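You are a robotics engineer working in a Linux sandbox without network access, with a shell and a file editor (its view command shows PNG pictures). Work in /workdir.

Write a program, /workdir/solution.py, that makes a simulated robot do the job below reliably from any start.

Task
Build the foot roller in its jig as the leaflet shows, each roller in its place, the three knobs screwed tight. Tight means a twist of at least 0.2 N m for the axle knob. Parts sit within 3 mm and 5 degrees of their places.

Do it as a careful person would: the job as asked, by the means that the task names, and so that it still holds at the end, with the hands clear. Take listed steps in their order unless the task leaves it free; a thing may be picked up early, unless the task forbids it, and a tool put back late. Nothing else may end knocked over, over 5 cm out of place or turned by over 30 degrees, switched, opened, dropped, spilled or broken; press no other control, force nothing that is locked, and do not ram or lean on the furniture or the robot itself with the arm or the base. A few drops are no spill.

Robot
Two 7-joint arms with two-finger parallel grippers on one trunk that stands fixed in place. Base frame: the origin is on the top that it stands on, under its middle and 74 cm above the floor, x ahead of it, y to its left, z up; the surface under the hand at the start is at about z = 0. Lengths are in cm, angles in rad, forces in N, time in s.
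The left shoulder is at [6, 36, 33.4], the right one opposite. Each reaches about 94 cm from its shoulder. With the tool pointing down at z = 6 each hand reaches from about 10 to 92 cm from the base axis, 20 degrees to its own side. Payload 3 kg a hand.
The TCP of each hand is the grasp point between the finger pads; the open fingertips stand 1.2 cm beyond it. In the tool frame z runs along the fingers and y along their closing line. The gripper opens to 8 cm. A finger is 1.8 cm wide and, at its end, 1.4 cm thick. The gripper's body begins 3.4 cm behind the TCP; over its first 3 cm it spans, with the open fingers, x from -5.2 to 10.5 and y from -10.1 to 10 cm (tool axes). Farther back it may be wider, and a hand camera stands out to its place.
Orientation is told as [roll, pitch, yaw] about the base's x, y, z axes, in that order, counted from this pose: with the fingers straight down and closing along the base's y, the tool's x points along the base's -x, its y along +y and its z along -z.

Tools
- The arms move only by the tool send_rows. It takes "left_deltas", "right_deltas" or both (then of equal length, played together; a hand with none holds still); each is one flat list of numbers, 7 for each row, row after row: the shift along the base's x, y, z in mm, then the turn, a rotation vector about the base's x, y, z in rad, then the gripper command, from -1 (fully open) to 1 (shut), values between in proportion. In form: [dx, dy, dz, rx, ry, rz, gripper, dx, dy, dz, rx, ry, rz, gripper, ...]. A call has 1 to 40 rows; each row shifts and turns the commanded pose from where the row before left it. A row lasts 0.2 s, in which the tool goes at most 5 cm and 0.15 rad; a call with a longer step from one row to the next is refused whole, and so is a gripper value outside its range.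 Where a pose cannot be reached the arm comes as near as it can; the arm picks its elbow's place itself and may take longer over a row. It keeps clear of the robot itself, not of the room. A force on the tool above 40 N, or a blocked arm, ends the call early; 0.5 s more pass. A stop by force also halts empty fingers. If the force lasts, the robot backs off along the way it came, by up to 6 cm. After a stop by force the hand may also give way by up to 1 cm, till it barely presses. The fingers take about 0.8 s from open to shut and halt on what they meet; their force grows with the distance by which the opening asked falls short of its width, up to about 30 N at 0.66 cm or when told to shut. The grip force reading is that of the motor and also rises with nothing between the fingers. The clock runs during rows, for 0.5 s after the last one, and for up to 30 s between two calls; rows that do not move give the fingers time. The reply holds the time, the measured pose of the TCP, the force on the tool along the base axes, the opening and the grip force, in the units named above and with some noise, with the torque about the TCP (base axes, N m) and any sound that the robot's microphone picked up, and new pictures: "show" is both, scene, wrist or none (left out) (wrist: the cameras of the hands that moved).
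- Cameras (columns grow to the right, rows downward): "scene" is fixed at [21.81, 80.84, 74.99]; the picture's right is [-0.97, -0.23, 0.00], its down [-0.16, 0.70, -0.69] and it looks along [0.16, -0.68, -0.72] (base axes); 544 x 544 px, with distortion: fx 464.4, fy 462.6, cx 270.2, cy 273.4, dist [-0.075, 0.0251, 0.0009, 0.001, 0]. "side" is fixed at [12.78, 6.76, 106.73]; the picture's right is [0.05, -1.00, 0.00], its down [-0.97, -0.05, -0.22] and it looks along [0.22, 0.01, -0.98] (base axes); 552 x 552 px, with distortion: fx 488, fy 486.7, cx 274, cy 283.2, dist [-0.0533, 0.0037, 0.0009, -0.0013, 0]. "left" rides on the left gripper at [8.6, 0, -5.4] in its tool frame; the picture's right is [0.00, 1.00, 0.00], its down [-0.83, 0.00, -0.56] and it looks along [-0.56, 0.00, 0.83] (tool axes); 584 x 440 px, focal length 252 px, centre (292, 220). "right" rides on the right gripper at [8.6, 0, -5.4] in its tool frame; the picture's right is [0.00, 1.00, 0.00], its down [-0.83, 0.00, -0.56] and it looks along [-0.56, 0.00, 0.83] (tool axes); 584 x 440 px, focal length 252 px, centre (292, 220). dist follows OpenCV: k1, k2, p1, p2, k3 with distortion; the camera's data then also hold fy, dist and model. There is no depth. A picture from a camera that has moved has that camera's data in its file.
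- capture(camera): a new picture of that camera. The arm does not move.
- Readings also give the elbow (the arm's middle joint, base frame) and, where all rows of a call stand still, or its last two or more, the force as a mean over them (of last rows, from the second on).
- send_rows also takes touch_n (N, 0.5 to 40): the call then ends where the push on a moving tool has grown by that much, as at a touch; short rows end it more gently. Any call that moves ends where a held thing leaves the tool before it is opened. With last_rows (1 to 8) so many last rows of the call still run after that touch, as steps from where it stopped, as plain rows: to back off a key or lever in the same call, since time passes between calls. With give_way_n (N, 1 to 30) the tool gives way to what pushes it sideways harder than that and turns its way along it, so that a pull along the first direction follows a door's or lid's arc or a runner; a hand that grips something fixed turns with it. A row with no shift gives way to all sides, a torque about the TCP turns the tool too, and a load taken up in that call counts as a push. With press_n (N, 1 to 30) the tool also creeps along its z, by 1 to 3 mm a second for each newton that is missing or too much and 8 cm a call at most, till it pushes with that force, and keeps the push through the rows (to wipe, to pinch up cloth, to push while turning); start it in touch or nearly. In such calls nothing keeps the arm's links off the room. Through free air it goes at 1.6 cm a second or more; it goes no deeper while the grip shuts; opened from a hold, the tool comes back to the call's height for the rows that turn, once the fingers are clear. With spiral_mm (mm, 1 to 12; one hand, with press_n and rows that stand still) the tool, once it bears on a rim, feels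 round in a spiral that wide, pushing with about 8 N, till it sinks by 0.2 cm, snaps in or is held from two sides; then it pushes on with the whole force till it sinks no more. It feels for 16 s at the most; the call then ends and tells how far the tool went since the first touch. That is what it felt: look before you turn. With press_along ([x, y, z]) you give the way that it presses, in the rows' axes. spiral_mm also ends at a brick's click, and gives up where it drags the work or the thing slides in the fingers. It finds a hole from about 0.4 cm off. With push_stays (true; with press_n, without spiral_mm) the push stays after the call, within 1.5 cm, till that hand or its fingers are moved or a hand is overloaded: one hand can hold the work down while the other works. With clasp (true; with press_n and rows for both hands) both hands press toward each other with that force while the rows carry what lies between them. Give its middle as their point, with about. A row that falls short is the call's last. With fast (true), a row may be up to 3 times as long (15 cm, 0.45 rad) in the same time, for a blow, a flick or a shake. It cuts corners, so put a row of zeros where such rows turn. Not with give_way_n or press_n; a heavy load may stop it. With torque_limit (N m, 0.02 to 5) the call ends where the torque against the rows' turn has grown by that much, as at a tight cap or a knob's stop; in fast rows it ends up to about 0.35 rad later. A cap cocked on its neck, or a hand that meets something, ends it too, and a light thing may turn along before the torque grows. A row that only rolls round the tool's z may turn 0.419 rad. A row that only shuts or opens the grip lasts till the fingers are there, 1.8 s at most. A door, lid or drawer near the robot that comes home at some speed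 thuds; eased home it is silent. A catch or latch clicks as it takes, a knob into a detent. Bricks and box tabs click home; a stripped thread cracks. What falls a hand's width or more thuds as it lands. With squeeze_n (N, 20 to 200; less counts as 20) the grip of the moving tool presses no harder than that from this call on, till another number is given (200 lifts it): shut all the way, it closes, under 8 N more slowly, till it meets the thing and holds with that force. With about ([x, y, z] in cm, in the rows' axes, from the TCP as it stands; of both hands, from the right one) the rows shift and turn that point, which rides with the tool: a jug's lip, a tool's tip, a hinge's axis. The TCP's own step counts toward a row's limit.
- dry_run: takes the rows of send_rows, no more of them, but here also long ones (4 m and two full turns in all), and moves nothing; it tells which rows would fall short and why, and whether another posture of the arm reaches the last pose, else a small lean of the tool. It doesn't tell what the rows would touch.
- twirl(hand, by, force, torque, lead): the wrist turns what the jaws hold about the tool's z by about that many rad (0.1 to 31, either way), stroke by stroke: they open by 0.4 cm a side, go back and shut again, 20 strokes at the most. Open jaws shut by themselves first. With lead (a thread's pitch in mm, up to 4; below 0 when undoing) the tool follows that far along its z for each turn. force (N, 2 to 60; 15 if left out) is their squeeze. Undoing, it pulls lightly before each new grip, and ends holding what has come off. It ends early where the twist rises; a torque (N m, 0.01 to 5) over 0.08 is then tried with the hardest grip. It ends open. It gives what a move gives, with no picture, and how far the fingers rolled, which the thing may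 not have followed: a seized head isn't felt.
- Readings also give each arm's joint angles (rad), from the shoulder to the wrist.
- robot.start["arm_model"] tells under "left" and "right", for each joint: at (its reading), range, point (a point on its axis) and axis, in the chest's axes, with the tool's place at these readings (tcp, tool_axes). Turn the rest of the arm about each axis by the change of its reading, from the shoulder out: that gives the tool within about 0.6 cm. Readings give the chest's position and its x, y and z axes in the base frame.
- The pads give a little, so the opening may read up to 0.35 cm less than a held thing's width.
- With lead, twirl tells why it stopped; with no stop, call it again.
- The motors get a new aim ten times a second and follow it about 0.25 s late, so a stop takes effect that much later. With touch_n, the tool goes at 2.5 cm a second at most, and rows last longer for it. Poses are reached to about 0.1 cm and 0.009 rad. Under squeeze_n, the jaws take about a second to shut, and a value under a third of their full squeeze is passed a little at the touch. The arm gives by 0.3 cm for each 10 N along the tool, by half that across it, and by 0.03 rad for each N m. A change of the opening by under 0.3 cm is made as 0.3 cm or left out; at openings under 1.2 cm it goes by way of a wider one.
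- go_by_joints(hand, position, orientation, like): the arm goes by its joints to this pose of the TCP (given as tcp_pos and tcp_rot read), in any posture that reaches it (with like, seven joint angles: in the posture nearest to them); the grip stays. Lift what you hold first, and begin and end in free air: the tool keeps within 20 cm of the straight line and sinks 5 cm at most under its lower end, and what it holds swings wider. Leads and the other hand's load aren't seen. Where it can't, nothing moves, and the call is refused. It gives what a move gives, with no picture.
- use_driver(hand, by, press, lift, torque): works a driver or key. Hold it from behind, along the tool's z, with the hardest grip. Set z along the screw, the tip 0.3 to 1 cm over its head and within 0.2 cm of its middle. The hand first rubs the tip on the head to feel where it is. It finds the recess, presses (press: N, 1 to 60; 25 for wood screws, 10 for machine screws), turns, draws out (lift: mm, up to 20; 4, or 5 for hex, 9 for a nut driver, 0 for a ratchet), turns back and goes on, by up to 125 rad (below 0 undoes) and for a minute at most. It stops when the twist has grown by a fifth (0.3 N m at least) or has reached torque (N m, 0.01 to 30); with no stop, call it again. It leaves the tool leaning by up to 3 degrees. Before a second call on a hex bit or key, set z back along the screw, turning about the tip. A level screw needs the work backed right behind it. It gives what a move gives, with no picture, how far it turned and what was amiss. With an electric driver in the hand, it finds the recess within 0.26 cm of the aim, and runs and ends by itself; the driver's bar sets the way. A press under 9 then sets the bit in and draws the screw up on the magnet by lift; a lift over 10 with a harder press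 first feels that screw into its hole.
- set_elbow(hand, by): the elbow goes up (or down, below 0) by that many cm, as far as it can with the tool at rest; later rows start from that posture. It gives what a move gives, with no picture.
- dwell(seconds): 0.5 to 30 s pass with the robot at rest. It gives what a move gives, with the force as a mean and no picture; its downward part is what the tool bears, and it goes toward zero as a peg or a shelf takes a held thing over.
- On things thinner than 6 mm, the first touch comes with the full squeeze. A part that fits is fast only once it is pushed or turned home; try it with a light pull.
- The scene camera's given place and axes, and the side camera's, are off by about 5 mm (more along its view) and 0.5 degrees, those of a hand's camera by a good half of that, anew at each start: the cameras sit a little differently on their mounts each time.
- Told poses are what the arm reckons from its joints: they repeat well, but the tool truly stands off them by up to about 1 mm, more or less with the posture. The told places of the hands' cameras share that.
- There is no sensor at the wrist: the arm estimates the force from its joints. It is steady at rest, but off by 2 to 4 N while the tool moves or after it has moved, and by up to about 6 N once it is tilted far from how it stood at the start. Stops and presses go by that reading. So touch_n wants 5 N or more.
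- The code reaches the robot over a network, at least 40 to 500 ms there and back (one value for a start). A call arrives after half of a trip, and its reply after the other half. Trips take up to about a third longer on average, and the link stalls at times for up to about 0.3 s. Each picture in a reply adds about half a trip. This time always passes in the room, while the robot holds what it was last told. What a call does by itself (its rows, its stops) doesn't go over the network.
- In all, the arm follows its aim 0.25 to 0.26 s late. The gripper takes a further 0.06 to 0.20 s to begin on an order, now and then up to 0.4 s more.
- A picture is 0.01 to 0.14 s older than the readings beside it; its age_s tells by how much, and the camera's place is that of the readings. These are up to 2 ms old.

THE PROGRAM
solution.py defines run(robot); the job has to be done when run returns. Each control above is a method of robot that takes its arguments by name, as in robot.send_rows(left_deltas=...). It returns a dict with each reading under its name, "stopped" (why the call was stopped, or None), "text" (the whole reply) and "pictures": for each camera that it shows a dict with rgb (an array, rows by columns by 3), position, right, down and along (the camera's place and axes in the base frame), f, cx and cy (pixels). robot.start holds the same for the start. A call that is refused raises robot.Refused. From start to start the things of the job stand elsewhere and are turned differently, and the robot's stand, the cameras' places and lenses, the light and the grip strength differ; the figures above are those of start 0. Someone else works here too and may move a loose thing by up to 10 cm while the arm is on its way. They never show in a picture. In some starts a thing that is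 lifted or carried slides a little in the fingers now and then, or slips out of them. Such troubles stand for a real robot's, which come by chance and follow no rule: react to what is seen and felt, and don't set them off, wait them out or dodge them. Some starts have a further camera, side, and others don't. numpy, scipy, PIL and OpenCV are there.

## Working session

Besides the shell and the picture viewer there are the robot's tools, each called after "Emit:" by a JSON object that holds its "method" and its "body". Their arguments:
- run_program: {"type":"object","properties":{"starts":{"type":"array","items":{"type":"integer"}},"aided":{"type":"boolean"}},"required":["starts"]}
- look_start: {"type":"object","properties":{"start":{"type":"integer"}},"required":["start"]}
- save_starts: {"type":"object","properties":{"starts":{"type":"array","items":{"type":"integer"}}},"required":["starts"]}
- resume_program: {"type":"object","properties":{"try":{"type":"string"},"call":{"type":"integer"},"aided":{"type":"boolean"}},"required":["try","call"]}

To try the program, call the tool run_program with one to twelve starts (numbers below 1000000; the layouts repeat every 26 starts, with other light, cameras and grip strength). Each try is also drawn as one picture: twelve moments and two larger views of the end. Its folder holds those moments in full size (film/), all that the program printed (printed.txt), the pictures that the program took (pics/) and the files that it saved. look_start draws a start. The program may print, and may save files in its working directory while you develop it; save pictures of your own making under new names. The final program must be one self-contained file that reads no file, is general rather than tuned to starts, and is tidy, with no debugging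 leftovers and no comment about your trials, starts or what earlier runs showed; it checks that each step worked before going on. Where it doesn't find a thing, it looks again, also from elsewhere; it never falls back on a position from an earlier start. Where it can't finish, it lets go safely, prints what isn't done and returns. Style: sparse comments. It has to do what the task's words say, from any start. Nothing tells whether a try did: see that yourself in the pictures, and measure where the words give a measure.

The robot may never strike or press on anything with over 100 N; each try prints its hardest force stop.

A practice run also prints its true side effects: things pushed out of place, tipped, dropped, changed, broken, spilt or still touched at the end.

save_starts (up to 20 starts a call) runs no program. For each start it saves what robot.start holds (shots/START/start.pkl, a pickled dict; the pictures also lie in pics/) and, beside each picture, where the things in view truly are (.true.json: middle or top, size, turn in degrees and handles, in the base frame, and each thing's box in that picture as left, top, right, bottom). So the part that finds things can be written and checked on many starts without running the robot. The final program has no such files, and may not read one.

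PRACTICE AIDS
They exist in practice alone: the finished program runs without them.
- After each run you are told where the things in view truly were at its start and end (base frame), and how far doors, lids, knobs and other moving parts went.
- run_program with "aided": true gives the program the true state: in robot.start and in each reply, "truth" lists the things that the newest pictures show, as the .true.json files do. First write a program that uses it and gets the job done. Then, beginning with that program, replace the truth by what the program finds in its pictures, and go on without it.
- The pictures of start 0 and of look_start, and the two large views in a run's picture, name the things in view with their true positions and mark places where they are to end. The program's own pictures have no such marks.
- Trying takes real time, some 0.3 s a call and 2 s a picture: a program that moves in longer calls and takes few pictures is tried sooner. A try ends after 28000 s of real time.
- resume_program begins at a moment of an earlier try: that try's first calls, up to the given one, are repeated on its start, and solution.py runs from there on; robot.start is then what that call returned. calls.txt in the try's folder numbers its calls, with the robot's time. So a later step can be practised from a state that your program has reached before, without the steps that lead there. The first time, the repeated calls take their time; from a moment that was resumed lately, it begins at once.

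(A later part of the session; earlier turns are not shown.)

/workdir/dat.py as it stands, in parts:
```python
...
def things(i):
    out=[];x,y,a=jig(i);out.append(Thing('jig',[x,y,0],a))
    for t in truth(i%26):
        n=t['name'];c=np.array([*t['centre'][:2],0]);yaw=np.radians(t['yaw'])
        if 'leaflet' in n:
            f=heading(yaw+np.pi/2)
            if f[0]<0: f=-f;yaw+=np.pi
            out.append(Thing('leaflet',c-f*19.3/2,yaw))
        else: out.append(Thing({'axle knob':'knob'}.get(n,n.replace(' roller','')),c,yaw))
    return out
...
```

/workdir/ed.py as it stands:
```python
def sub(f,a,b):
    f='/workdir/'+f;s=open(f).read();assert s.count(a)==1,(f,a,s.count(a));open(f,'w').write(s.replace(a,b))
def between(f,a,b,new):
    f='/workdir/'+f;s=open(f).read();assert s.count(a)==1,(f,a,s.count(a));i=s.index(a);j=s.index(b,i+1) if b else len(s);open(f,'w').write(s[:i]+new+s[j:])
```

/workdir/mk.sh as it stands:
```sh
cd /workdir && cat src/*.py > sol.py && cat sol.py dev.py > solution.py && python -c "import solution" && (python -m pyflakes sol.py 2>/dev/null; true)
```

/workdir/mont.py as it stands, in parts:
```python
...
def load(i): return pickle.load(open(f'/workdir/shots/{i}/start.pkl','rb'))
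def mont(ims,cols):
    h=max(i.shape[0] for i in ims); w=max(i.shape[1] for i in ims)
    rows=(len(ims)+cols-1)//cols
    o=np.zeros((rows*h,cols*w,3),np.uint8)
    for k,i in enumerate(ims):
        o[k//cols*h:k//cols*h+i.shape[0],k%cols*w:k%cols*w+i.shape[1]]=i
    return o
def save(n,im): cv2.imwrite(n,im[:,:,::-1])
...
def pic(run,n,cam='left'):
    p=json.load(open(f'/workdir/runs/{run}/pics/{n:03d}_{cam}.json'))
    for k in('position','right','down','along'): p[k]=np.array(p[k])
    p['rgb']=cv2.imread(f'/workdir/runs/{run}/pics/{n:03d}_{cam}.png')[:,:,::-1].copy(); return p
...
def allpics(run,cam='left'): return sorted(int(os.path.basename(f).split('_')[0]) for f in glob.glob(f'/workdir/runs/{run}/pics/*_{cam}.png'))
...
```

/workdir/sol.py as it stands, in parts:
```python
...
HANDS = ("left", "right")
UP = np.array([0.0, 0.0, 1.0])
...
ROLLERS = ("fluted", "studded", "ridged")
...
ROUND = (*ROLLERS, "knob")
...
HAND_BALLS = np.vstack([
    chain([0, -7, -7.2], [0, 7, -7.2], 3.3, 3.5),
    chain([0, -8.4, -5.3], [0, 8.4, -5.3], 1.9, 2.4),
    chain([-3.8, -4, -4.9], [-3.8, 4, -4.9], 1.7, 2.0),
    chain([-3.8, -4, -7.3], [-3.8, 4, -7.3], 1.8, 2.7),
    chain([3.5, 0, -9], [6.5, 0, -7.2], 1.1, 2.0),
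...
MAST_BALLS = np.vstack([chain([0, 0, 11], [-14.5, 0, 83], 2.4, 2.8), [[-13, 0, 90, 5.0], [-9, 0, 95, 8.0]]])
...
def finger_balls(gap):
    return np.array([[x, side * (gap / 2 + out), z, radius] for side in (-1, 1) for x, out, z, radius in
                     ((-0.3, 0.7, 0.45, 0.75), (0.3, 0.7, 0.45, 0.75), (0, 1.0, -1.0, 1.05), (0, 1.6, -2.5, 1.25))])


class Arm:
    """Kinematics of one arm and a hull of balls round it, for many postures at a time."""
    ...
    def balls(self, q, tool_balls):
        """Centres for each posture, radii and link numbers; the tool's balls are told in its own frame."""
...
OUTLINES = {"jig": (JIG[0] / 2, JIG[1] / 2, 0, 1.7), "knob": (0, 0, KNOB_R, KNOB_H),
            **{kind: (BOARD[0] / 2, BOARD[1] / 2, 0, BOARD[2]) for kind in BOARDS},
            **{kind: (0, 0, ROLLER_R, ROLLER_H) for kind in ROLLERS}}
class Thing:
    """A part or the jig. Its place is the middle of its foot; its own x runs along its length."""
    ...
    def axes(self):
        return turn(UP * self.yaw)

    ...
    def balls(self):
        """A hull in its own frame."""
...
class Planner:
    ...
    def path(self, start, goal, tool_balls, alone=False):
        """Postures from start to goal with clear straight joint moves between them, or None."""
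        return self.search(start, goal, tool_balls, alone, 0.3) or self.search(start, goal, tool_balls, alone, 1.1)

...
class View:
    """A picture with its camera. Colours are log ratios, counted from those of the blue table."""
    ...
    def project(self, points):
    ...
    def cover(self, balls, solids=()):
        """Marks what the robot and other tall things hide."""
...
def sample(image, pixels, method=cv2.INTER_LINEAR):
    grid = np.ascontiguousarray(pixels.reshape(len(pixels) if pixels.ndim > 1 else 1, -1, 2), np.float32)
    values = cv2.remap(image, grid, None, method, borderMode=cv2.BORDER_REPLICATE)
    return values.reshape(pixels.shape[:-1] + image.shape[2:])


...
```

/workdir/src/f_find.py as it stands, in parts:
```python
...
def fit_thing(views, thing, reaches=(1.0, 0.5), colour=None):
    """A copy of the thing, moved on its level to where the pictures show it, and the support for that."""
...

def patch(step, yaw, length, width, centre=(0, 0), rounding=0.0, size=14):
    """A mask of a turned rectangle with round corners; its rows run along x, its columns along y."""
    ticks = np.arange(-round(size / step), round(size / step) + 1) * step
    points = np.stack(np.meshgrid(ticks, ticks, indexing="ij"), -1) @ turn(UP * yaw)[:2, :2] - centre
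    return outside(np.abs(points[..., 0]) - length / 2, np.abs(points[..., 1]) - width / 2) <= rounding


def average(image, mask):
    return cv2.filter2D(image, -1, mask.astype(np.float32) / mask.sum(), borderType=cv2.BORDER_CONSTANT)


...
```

```bash
cd /workdir && ls runs/013_start3/pics | head -5 | tr '\n' ' '; python - <<'E'
from mont import *
a=allpics('013_start3','left');b=allpics('013_start3','right');print(a[:8],b[:8])
c=allpics('013_start4','left');print(c[:20])
P,st=pickle.load(open('runs/013_start4/log.pkl','rb'));print([(k+1,p['n'],p['hand'][0]) for k,p in enumerate(P)][18:27])
P,st=pickle.load(open('runs/013_start3/log.pkl','rb'));print([(k+1,p['n'],p['hand'][0],p['place'].round().tolist()) for k,p in enumerate(P)][:12])
E
```

```text
000_left.json 000_left.png 000_right.json 000_right.png 000_scene.json [0, 14, 16, 20, 22, 26, 30, 32] [0, 5, 7, 11, 41, 43, 46, 48]
[0, 6, 12, 19, 23, 25, 27, 30, 32, 55, 57, 74, 77, 87, 90, 108, 110, 118, 121, 139]
[(19, 60, 'l'), (20, 62, 'l'), (21, 70, 'l'), (22, 73, 'l'), (23, 88, 'l'), (24, 90, 'l'), (25, 97, 'l'), (26, 100, 'l'), (27, 115, 'l')]
[(1, 4, 'r', [18.0, -5.0, 48.0]), (2, 6, 'r', [8.0, -3.0, 48.0]), (3, 9, 'r', [33.0, -55.0, 37.0]), (4, 11, 'l', [50.0, 36.0, 37.0]), (5, 13, 'l', [65.0, -5.0, 25.0]), (6, 16, 'l', [65.0, -5.0, 31.0]), (7, 18, 'l', [65.0, -5.0, 30.0]), (8, 21, 'l', [65.0, -5.0, 24.0]), (9, 24, 'l', [65.0, -5.0, 35.0]), (10, 26, 'l', [65.0, -6.0, 29.0]), (11, 28, 'l', [65.0, -5.0, 29.0]), (12, 32, 'r', [65.0, -5.0, 25.0])]
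```

```bash
cd /workdir && df -h . | tail -1; cat > rl.py <<'E'
from mont import *; from sol import *
np.set_printoptions(precision=2,suppress=True,linewidth=200)
def runlog(run):
    L=pickle.load(open(f'/workdir/runs/{run}/log.pkl','rb'));P,st=L[:2]
    F=sorted((f for f in glob.glob(f'/workdir/runs/{run}/pics/*.png') if not os.path.basename(f).startswith('000')),key=lambda f:int(os.path.basename(f).split('_')[0]))
    F=[f for f in F]
    assert len(F)==len(P),(run,len(F),len(P))
    for p,f in zip(P,F): p['file']=int(os.path.basename(f).split('_')[0]);p['run']=run;p['st']=st
    return P
def picture(p): return pic(p['run'],p['file'],p['hand'])
def view(p):
    v=View(picture(p),p['mount']);B=[MAST_BALLS]
    for h,q,g in zip(HANDS,p['q'],p['gaps']):
        c,r,_=Arm(p['st'],h).balls(q,np.vstack([HAND_BALLS,finger_balls(g)]));B.append(np.c_[c[0],r])
    v.cover(np.vstack(B));return v
def true_held(p):
    c=p['place']+p['axes']@(p['hold'][1]+p['hold'][2][:,2]*(7.53 if p['hold'][0]=='axle board' else OUTLINES[p['hold'][0]][3]/2))
    t=min(p['truth'],key=lambda t:np.linalg.norm(np.array(t['centre'])-c));return (np.array(t['centre'])-c)@p['axes'],t
E
cat > v/j.py <<'E'
import sys;sys.path.insert(0,'/workdir')
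from rl import *
P=runlog('013_start4');ims=[]
for k in (20,21):
    v=view(P[k]);ims+= [picture(P[k])['rgb'],(v.rgb*(.3+.7*v.colours['wood'][...,None])).astype('u1')]
ims+=[picture(p)['rgb'] for p in P if p['hold'] and p['hold'][0]=='side board'][:1]+[picture(p)['rgb'] for p in P if p['hold'] and p['hold'][0]=='knob'][:1]
save('v/a.png',mont(ims,3))
for s in (0,1,4,6,9,16,18,19,21):
    out=[]
    for p in runlog(f'013_start{s}'):
        if p['hold']:
            e,t=true_held(p)
            if np.abs(e).max()>.22 or t['tilt']>1: out.append(f"{p['n']} {p['hold'][0]} {e} t{t['tilt']}")
    print(s,out)
E
python v/j.py
```

```text
/dev/vda        252G  2.6G   79G   4% /
0 ['144 ridged [-0.25  0.03  0.03] t0']
1 []
4 ['70 axle board [-0.06  0.01  0.4 ] t1', '97 axle board [-0.21 -0.02  0.81] t2']
6 []
9 []
16 ['197 fluted [ 0.26 -0.03  0.  ] t0', '252 side board [-0.22  0.09 -0.01] t0']
18 []
19 ['149 ridged [0.23 0.01 0.04] t0']
21 []
```

View /workdir/v/a.png

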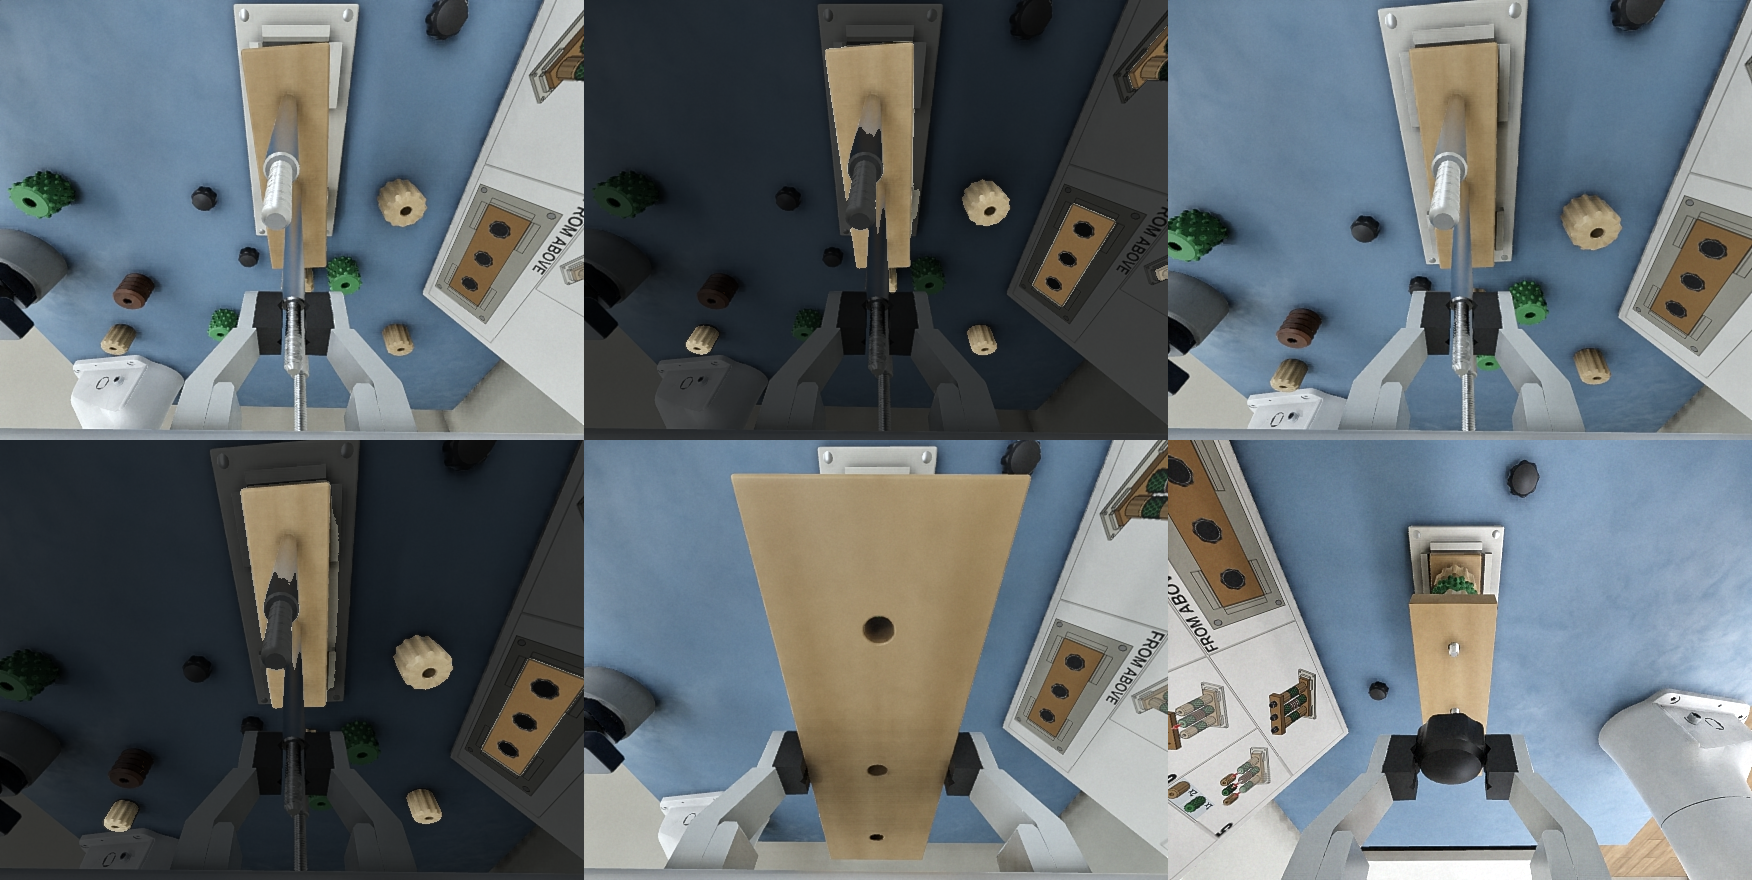

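```bash
cd /workdir && cat > v/j.py <<'E'
import sys;sys.path.insert(0,'/workdir')
from rl import *
ims=[]
for s in (0,1,4,6,9,16,18,19):
    P=[p for p in runlog(f'013_start{s}') if p['hold'] and p['hold'][0] in ROUND]
    for k in (*ROLLERS,'knob'):
        for p in [p for p in P if p['hold'][0]==k][:1]:
            v=View(picture(p),p['mount']);im=cv2.resize(picture(p)['rgb'][220:400,202:382],None,fx=1.3,fy=1.3,interpolation=cv2.INTER_CUBIC)
            e,t=true_held(p);top=p['place']+p['axes']@(p['hold'][1]+e+p['hold'][2][:,2]*OUTLINES[k][3])
            c=(v.project(top)-[202,220]+.5)*1.3-.5;cv2.circle(im,tuple(np.round(c).astype(int)),1,(255,0,0),-1);ims.append(im)
save('v/a.png',mont(ims,8))
E
python v/j.py
```

```text
(no output)
```

View /workdir/v/a.png

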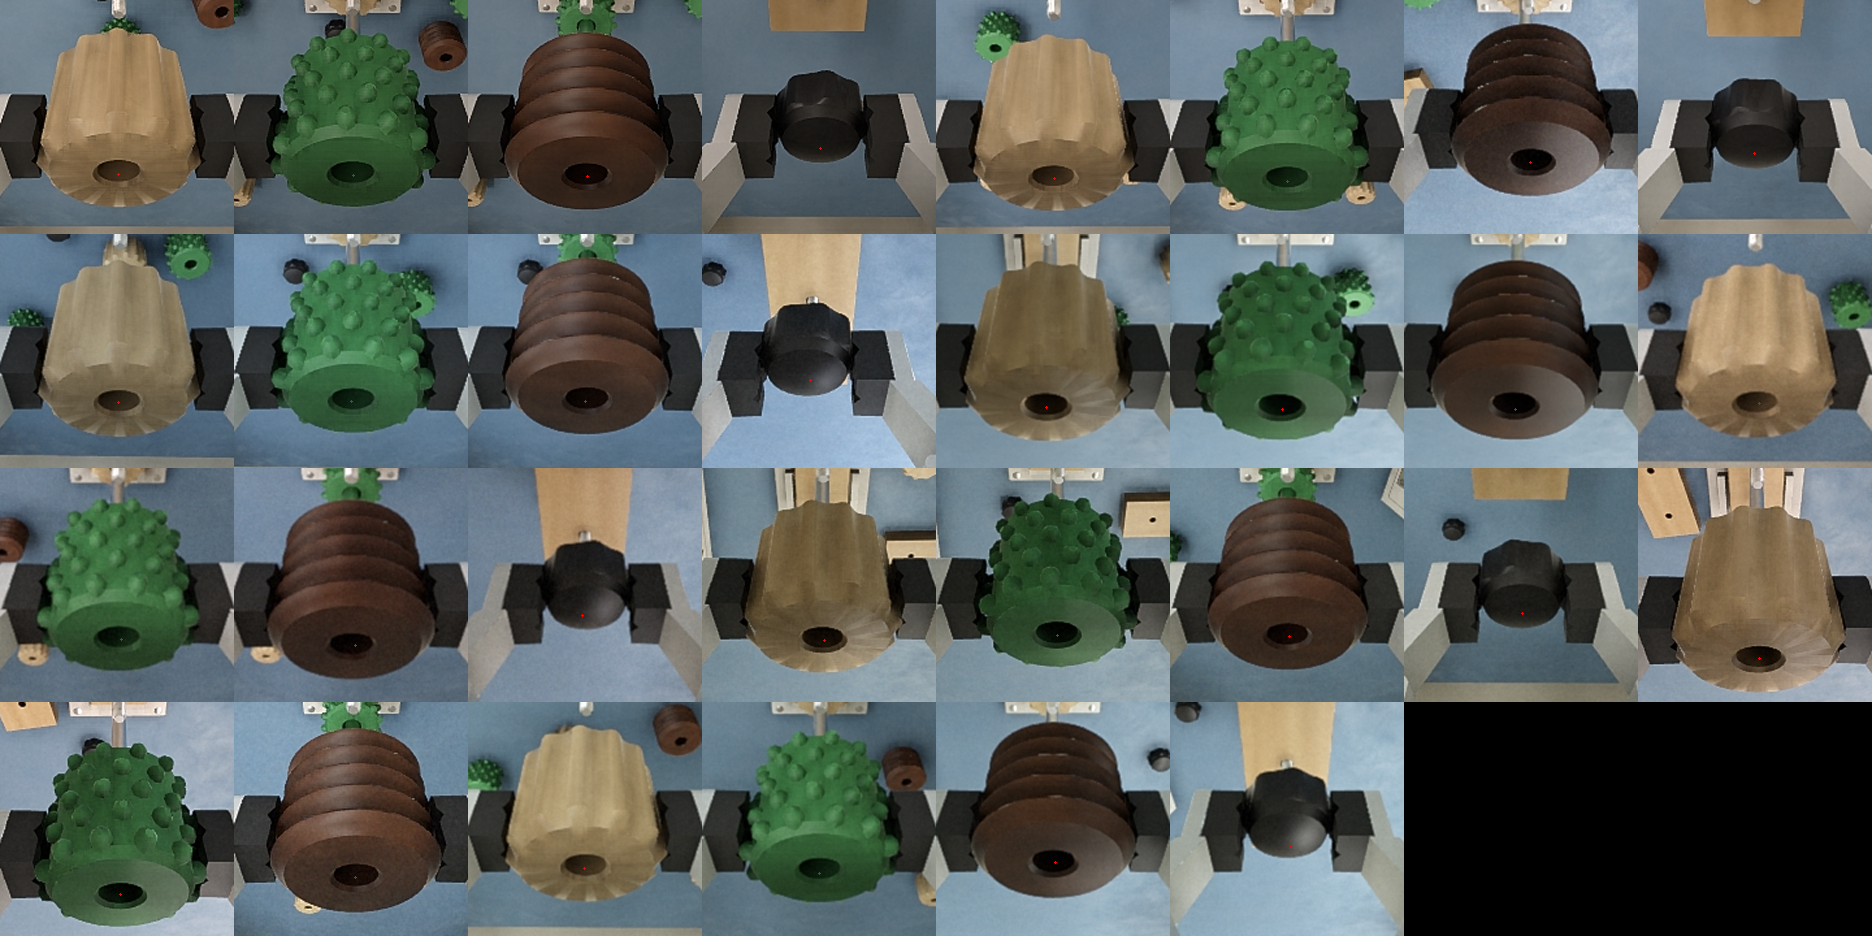

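```bash
cd /workdir && python - <<'E'
from ed import *
sub('src/f_find.py','def patch(','''def find_hole(view, centre, axes, radius, reach):
    """The middle of a dark round hole in the plane through centre, and how much darker than its rim it is."""
    step = radius / 12
    ticks = np.arange(-round(reach / step) - 24, round(reach / step) + 25) * step
    grid = centre + np.stack(np.meshgrid(ticks, ticks, 0.0, indexing="ij"), -1)[:, :, 0] @ axes.T
    light = np.log(10 - sample(view.darkness, view.project(grid)))
    disc, inner, outer = (patch(1, 0, 0, 0, rounding=size, size=22) for size in (12, 13, 21))
    rim = outer & ~inner
    rows, columns = np.indices(rim.shape) - 22
    sides = [average(light, rim & half) for half in (rows > 6, rows < -6, columns > 6, columns < -6)]
    darker = (np.min(sides, axis=0) - average(light, disc))[24:-24, 24:-24]
    scores = (np.mean(sides, axis=0) - average(light, disc))[24:-24, 24:-24] + 0.3 * darker
    cell = np.unravel_index(scores.argmax(), scores.shape)
    return grid[24:-24, 24:-24][cell], darker[cell]


def patch(''')
E
sh mk.sh; cat > t9.py <<'E'
from rl import *
from multiprocessing import Pool
def one(s):
    out=[];P=runlog(f'013_start{s}')
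    for p in P:
        if p['tag']=='take' and p['axes'][2,2]<-.99:
            t=min(p['truth'],key=lambda t:np.linalg.norm(np.array(t['centre'][:2])-p['place'][:2]));c=np.array([*t['centre'][:2],0])
            k={'axle knob':'knob'}.get(t['name'],t['name'].replace(' roller',''))
            if np.linalg.norm(c[:2]-p['place'][:2])>1 or k not in (*ROUND,'side board'): continue
            v=view(p);g=Thing(k,p['place']*[1,1,0],np.radians(t['yaw']));f,su=fit_thing([v],g,(.8,.4))
            b,d=find_hole(v,g.place+UP*(3.5 if k in ROLLERS else 1.6),np.eye(3),.55 if k in ROLLERS else .36,.8)
            out.append((k,'low' if p['place'][2]<9 else 'hover',*((f.place-c)@p['axes'])[:2],*((b-c)@p['axes'])[:2],su,d))
        elif p['hold'] and p['hold'][0] in ROLLERS:
            v=view(p);e,t=true_held(p);A=p['axes']@p['hold'][2];top=p['place']+p['axes']@p['hold'][1]+A[:,2]*3.5
            b,d=find_hole(v,top,A,.55,1.2);m=(b-top)@p['axes']
            out.append((p['hold'][0],'held',-e[0],-e[1],m[0]-e[0],m[1]-e[1],1,d))
    return out
R=sum(Pool(2).map(one,(0,1,4,6,9,16,18,19,21)),[])
for w in('hover','low','held'):
  for k in (*ROUND,'side board'):
    a=np.array([r[2:] for r in R if r[0]==k and r[1]==w])
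    if len(a): print(w,k,len(a),'outline',a[:,:2].mean(0)*10,a[:,:2].std(0)*10,'bore',a[:,2:4].mean(0)*10,a[:,2:4].std(0)*10,'min support %.2f contrast %.2f'%(a[:,4].min(),a[:,5].min()))
E
python t9.py
```

```text
hover fluted 50 outline [-0.5  -0.25] [0.69 0.6 ] bore [-0.11 -0.28] [0.71 0.58] min support 0.78 contrast 1.22
hover studded 50 outline [0.02 0.06] [0.65 0.52] bore [-0.29  0.06] [0.69 0.56] min support 0.80 contrast 1.42
hover ridged 9 outline [-0.42 -0.43] [1.14 0.46] bore [ 0.02 -0.25] [0.43 0.5 ] min support 0.77 contrast 1.33
hover knob 20 outline [-0.15 -0.11] [0.62 0.91] bore [-0.31 -0.09] [7.39 6.92] min support 0.70 contrast -0.06
hover side board 5 outline [-0.27 -0.35] [0.11 0.55] bore [-0.5  -0.18] [0.05 0.6 ] min support 0.68 contrast 0.92
low fluted 38 outline [-0.25 -0.24] [0.93 0.63] bore [-0.23 -0.13] [0.61 0.58] min support 0.66 contrast 1.06
low studded 35 outline [0.23 0.  ] [0.74 0.62] bore [-0.16 -0.08] [0.55 0.58] min support 0.46 contrast 1.27
low ridged 9 outline [-0.12 -0.51] [1.37 0.44] bore [-0.28 -0.37] [0.53 0.41] min support 0.67 contrast 1.33
low knob 19 outline [-0.38 -0.1 ] [0.58 0.73] bore [-3.68 -0.84] [4.24 5.64] min support 0.60 contrast -0.08
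low side board 7 outline [ 0.3 -0.3] [0.9  0.52] bore [-0.22 -0.31] [0.39 0.51] min support 0.72 contrast 1.01
held fluted 34 outline [-0.4   0.05] [1.06 0.43] bore [-0.94 -0.03] [0.7  0.64] min support 1.00 contrast 0.56
held studded 34 outline [0.13 0.03] [0.77 0.43] bore [-0.92 -0.17] [0.56 0.61] min support 1.00 contrast 0.65
held ridged 9 outline [-0.23  0.01] [1.52 0.33] bore [-0.79 -0.24] [0.33 0.52] min support 1.00 contrast 0.89
```

```bash
cd /workdir && wc -l src/*.py && cat src/a_head.py src/b_arm.py src/c_room.py
```

```text
   74 src/a_head.py
  104 src/b_arm.py
   89 src/c_room.py
  127 src/d_plan.py
   88 src/e_view.py
  233 src/f_find.py
   59 src/f_scene.py
  209 src/g_hand.py
  368 src/h_job.py
 1351 total
"""Builds the foot roller: axle board into the jig, nine rollers, side board, three knobs."""
from collections import namedtuple

import cv2
import numpy as np
from scipy.sparse import csr_matrix
from scipy.sparse.csgraph import dijkstra
from scipy.spatial.distance import cdist
from scipy.spatial.transform import Rotation

HANDS = ("left", "right")
UP = np.array([0.0, 0.0, 1.0])
DOWN_POSE = np.diag([-1.0, 1.0, -1.0])

# The leaflet's order: three layers of rollers, each told from one end of the row to the other.
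LAYERS = (("fluted", "studded", "fluted"), ("studded", "ridged", "studded"), ("fluted", "studded", "fluted"))
ROLLERS = ("fluted", "studded", "ridged")
BOARDS = ("axle board", "side board")
ROUND = (*ROLLERS, "knob")

# Sizes in cm.
JIG = (22.35, 9.57, 0.8)
BOARD = (17.6, 5.2, 1.6)
LEAFLET = (42.0, 19.3, 26.5)
PITCH = 5.73
AXLE_TOP, AXLE_SHOULDER = 15.05, 12.6
ROLLER_R, ROLLER_H, BORE_R = 2.2, 3.6, 0.55
KNOB_R, KNOB_H = 1.35, 1.7


class Trouble(Exception):
    """A step did not work out."""


class Slipped(Trouble):
    """A part has left the fingers."""

    def __init__(self, kind, place):
        super().__init__(f"the {kind} part slipped out of the fingers")
        self.kind, self.place = kind, place


def heading(angle):
    return np.array([np.cos(angle), np.sin(angle), 0.0])


def wrap(angle, period=2 * np.pi):
    return (angle + period / 2) % period - period / 2


def turn(vector):
    return Rotation.from_rotvec(vector).as_matrix()


def turn_between(axes, goal):
    return Rotation.from_matrix(goal @ axes.T).as_rotvec()


def tool_axes(yaw, tilt=0.0):
    """Fingers down; a tilt above 0 swings them toward the camera's side."""
    return turn(UP * yaw) @ DOWN_POSE @ turn([0.0, tilt, 0.0])


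def yaw_of(axes):
    return np.arctan2(-axes[..., 0, 1], axes[..., 1, 1])


def chain(a, b, radius, spacing=None):
    """Balls (x, y, z, radius) along a line."""
    a, b = np.asarray(a, float), np.asarray(b, float)
    count = int(np.ceil(np.linalg.norm(b - a) / (spacing or radius))) + 1
    return np.c_[np.linspace(a, b, count), np.full(count, radius)]


HAND_BALLS = np.vstack([
    chain([0, -7, -7.2], [0, 7, -7.2], 3.3, 3.5),
    chain([0, -8.4, -5.3], [0, 8.4, -5.3], 1.9, 2.4),
    chain([-3.8, -4, -4.9], [-3.8, 4, -4.9], 1.7, 2.0),
    chain([-3.8, -4, -7.3], [-3.8, 4, -7.3], 1.8, 2.7),
    chain([3.5, 0, -9], [6.5, 0, -7.2], 1.1, 2.0),
    [[8.7, -0.6, -5.8, 2.3], [8.7, 0.6, -5.8, 2.3]],
])
MAST_BALLS = np.vstack([chain([0, 0, 11], [-14.5, 0, 83], 2.4, 2.8), [[-13, 0, 90, 5.0], [-9, 0, 95, 8.0]]])
MAST_FOOT = [(-1.9, 0, 0, 8.7, 2.2, 0.5, 11.1), (0, 0, 0, 0, 0, 5.0, 6.5)]


def finger_balls(gap):
    return np.array([[x, side * (gap / 2 + out), z, radius] for side in (-1, 1) for x, out, z, radius in
                     ((-0.3, 0.7, 0.45, 0.75), (0.3, 0.7, 0.45, 0.75), (0, 1.0, -1.0, 1.05), (0, 1.6, -2.5, 1.25))])


class Arm:
    """Kinematics of one arm and a hull of balls round it, for many postures at a time."""

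    def __init__(self, start, hand):
        model, chest = start["arm_model"][hand], np.array(start["chest position"])
        self.hand = hand
        self.at = np.array(model["at"])
        self.low, self.high = np.array(model["range"]).T
        self.point = np.array(model["point"]) + chest
        self.axis = np.array(model["axis"]) / np.linalg.norm(model["axis"], axis=1)[:, None]
        self.tcp = np.array(model["tcp"]) + chest
        self.axes = Rotation.from_matrix(np.transpose(model["tool_axes"])).as_matrix()
        self.sense = self.axis[0, 2]
        self.shoulder = self.point[0]

        p, a, foot = self.point, self.axis, self.shoulder * [1, 1, 0]
        fore = a[4] * np.sign(a[4] @ (p[4] - p[3]))
        tool = self.axes[:, 2]
        links = (
            (0, chain(foot + UP * 4, foot + UP * 9, 7.5)), (0, chain(foot + [-5, 0, 4], foot + [-9, 0, 3], 8.5)),
            (0, chain(foot + UP * 15, foot + UP * 25, 6.2)),
            (1, chain(p[0] - 6.5 * a[1], p[0] + 6.5 * a[1], 6.3)),
            (2, chain(p[0] + 0.25 * (p[2] - p[0]), p[0] + 0.85 * (p[2] - p[0]), 6.3)),
            (3, chain(p[3] - 5.8 * a[3], p[3] + 5.8 * a[3], 6.0)),
            (4, chain(p[4] - 32 * fore, p[4] - 20 * fore, 6.1)),
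            (5, chain(p[4] - 17 * fore + 5 * a[5], p[4] - 6 * fore + 8 * a[5], 4.0)),
            (5, chain(p[4] - 0.5 * a[5], p[4] + 8 * a[5], 5.0)),
            (6, chain(p[6] - 14 * tool, p[6] - 2 * tool, 4.9, 4.0)),
        )
        self.link = np.concatenate([[k] * len(balls) for k, balls in links])
        self.hull = np.vstack([balls for _, balls in links])

    def frames(self, q):
        rot, shift = np.tile(np.eye(3), (len(q), 1, 1)), np.zeros((len(q), 3))
        rots, shifts = [rot], [shift]
        for j in range(7):
            cross, angle = np.cross(np.eye(3), self.axis[j]), (q[:, j] - self.at[j])[:, None, None]
            step = np.eye(3) + np.sin(angle) * cross + (1 - np.cos(angle)) * (cross @ cross)
            shift = shift + np.einsum("nij,nj->ni", rot, self.point[j] - step @ self.point[j])
            rot = rot @ step
            rots.append(rot)
            shifts.append(shift)
        return np.stack(rots, 1), np.stack(shifts, 1)

    def forward(self, q):
        rots, shifts = self.frames(np.atleast_2d(q))
        return rots[:, 7] @ self.tcp + shifts[:, 7], rots[:, 7] @ self.axes

    def inverse(self, places, axes, swivel=0.0, seed=None):
        """Postures for tool poses with the third joint held, and which of them reach their pose."""
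        places = np.atleast_2d(places)
        axes = np.broadcast_to(axes, (len(places), 3, 3))
        if seed is None:
            bearing = np.arctan2(places[:, 1] - self.shoulder[1], places[:, 0] - self.shoulder[0])
            middle = (self.low[6] + self.high[6]) / 2
            q = np.tile([0.0, 0.0, 0.0, 2.3, 0.0, 0.85, 0.0], (len(places), 1))
            q[:, 2] = swivel
            q[:, 0] = self.sense * bearing - swivel
            q[:, 6] = wrap(self.sense * (bearing - yaw_of(axes)) - middle) + middle
        else:
            q = np.array(np.broadcast_to(seed, (len(places), 7)))
        for _ in range(20):
            rots, shifts = self.frames(q)
            tip = rots[:, 7] @ self.tcp + shifts[:, 7]
            twist = Rotation.from_matrix(axes @ (rots[:, 7] @ self.axes).transpose(0, 2, 1)).as_rotvec()
            error = np.c_[(places - tip) / 30, twist]
            if np.abs(error).max() < 1e-4:
                break
            axis = np.einsum("njab,jb->nja", rots[:, :7], self.axis)
            lever = tip[:, None] - np.einsum("njab,jb->nja", rots[:, :7], self.point) - shifts[:, :7]
            jac = np.concatenate([np.cross(axis, lever) / 30, axis], 2)
            jac[:, 2] = 0
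            step = (jac @ np.linalg.solve(jac.transpose(0, 2, 1) @ jac + 1e-3 * np.eye(6), error[..., None]))[..., 0]
            step /= np.maximum(1, np.abs(step).max(1, keepdims=True) / 0.5)
            q = np.clip(q + step, self.low + 0.04, self.high - 0.04)
        return q, np.linalg.norm(error, axis=1) < 3e-3

    def balls(self, q, tool_balls):
        """Centres for each posture, radii and link numbers; the tool's balls are told in its own frame."""
        rots, shifts = self.frames(np.atleast_2d(q))
        link = np.r_[self.link, np.full(len(tool_balls), 7)]
        rest = np.vstack([self.hull[:, :3], self.tcp + tool_balls[:, :3] @ self.axes.T])
        centres = np.concatenate([rest[link == k] @ rots[:, k].transpose(0, 2, 1) + shifts[:, k, None]
                                  for k in range(8)], 1)
        return centres, np.r_[self.hull[:, 3], tool_balls[:, 3]], link


# Half length, half width, rounding and height of each outline.
OUTLINES = {"jig": (JIG[0] / 2, JIG[1] / 2, 0, 1.7), "knob": (0, 0, KNOB_R, KNOB_H),
            **{kind: (BOARD[0] / 2, BOARD[1] / 2, 0, BOARD[2]) for kind in BOARDS},
            **{kind: (0, 0, ROLLER_R, ROLLER_H) for kind in ROLLERS}}


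class Thing:
    """A part or the jig. Its place is the middle of its foot; its own x runs along its length."""

    def __init__(self, kind, place, yaw=0.0):
        self.kind, self.place, self.yaw = kind, np.array(place, float), yaw
        self.built = False
        self.blur = 0.0

    @property
    def axes(self):
        return turn(UP * self.yaw)

    def world(self, points):
        return self.place + np.asarray(points) @ self.axes.T

    def covers(self, point, margin=0.0):
        length, width, rounding, _ = OUTLINES[self.kind]
        along, across, _ = np.abs((point - self.place) @ self.axes)
        return outside(along - length, across - width) < rounding + margin

    def is_near(self, other, shift, angle):
        return np.linalg.norm(self.place - other.place) < shift and abs(wrap(self.yaw - other.yaw, np.pi)) < angle

    def prisms(self, handled=False):
        """Of a part that is being handled, only the outer axles count."""
        (x, y, z), (*outline, height) = self.place, OUTLINES[self.kind]
        rows = [] if handled else [(x, y, self.yaw, *outline, z + height)]
        if self.kind == "axle board" and not (handled and self.built):
            axles = self.world([[k * PITCH, 0, AXLE_TOP] for k in (-1, 0, 1) if k or not handled])
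            rows += [(x, y, 0, 0, 0, 0.5, top) for x, y, top in axles]
        return rows

    def balls(self):
        """A hull in its own frame."""
        if self.kind in ROLLERS:
            return np.array([[0, 0, 1.2, 2.3], [0, 0, 2.4, 2.3]])
        if self.kind == "knob":
            return np.array([[0, 0, 0.85, 1.5]])
        hull = [chain([-7.7, y, 0.8], [7.7, y, 0.8], 1.4, 2.0) for y in (-1.4, 1.4)]
        if self.kind == "axle board":
            hull += [chain([x, 0, 3], [x, 0, AXLE_TOP - 0.7], 0.8, 2.0) for x in (-PITCH, PITCH)]
        return np.vstack(hull)


class Room:
    """What the arms have to keep clear of, beside the robot itself."""

    def __init__(self):
        self.things = []
        self.leaflet = None
        self.walls = np.zeros((0, 3))

    def distance(self, points, without=()):
        """From points to the nearest thing. Until the leaflet is found, it may stand anywhere."""
        if self.leaflet is None:
            return points[:, 2] - LEAFLET[2] - 1.5
        width, depth, height = LEAFLET
        x, y, z = ((points - self.leaflet.place) @ self.leaflet.axes).T
        face = np.maximum((z * depth - y * height) / np.hypot(depth, height), np.maximum(y - depth, z - height))
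        nearest = outside(np.abs(x) - width / 2, face)
        prisms = [row for thing in self.things for row in thing.prisms(thing in without)]
        for x, y, yaw, length, width, rounding, top in prisms + MAST_FOOT:
            near = np.flatnonzero(points[:, 2] < top + 12)
            along, across, _ = np.abs((points[near] - [x, y, 0]) @ turn(UP * yaw)).T
            gap = outside(outside(along - length, across - width) - rounding, points[near, 2] - top)
            nearest[near] = np.minimum(nearest[near], gap)
        return nearest

    def wall_distance(self, points):
        return np.min(self.walls[:, 2] - points[..., :2] @ self.walls[:, :2].T, axis=-1, initial=99.0)


def outside(a, b):
    """Distance from a corner's solid, given the distances from its two faces."""
    return np.hypot(np.maximum(a, 0), np.maximum(b, 0)) + np.minimum(np.maximum(a, b), 0)


def ball_gaps(centres, radii, others):
    """For each posture, the least gap between its balls and balls that stand still."""
    gaps = cdist(centres.reshape(-1, 3), others[:, :3]) - others[:, 3]
    return (gaps.min(1).reshape(centres.shape[:2]) - radii).min(1)
```

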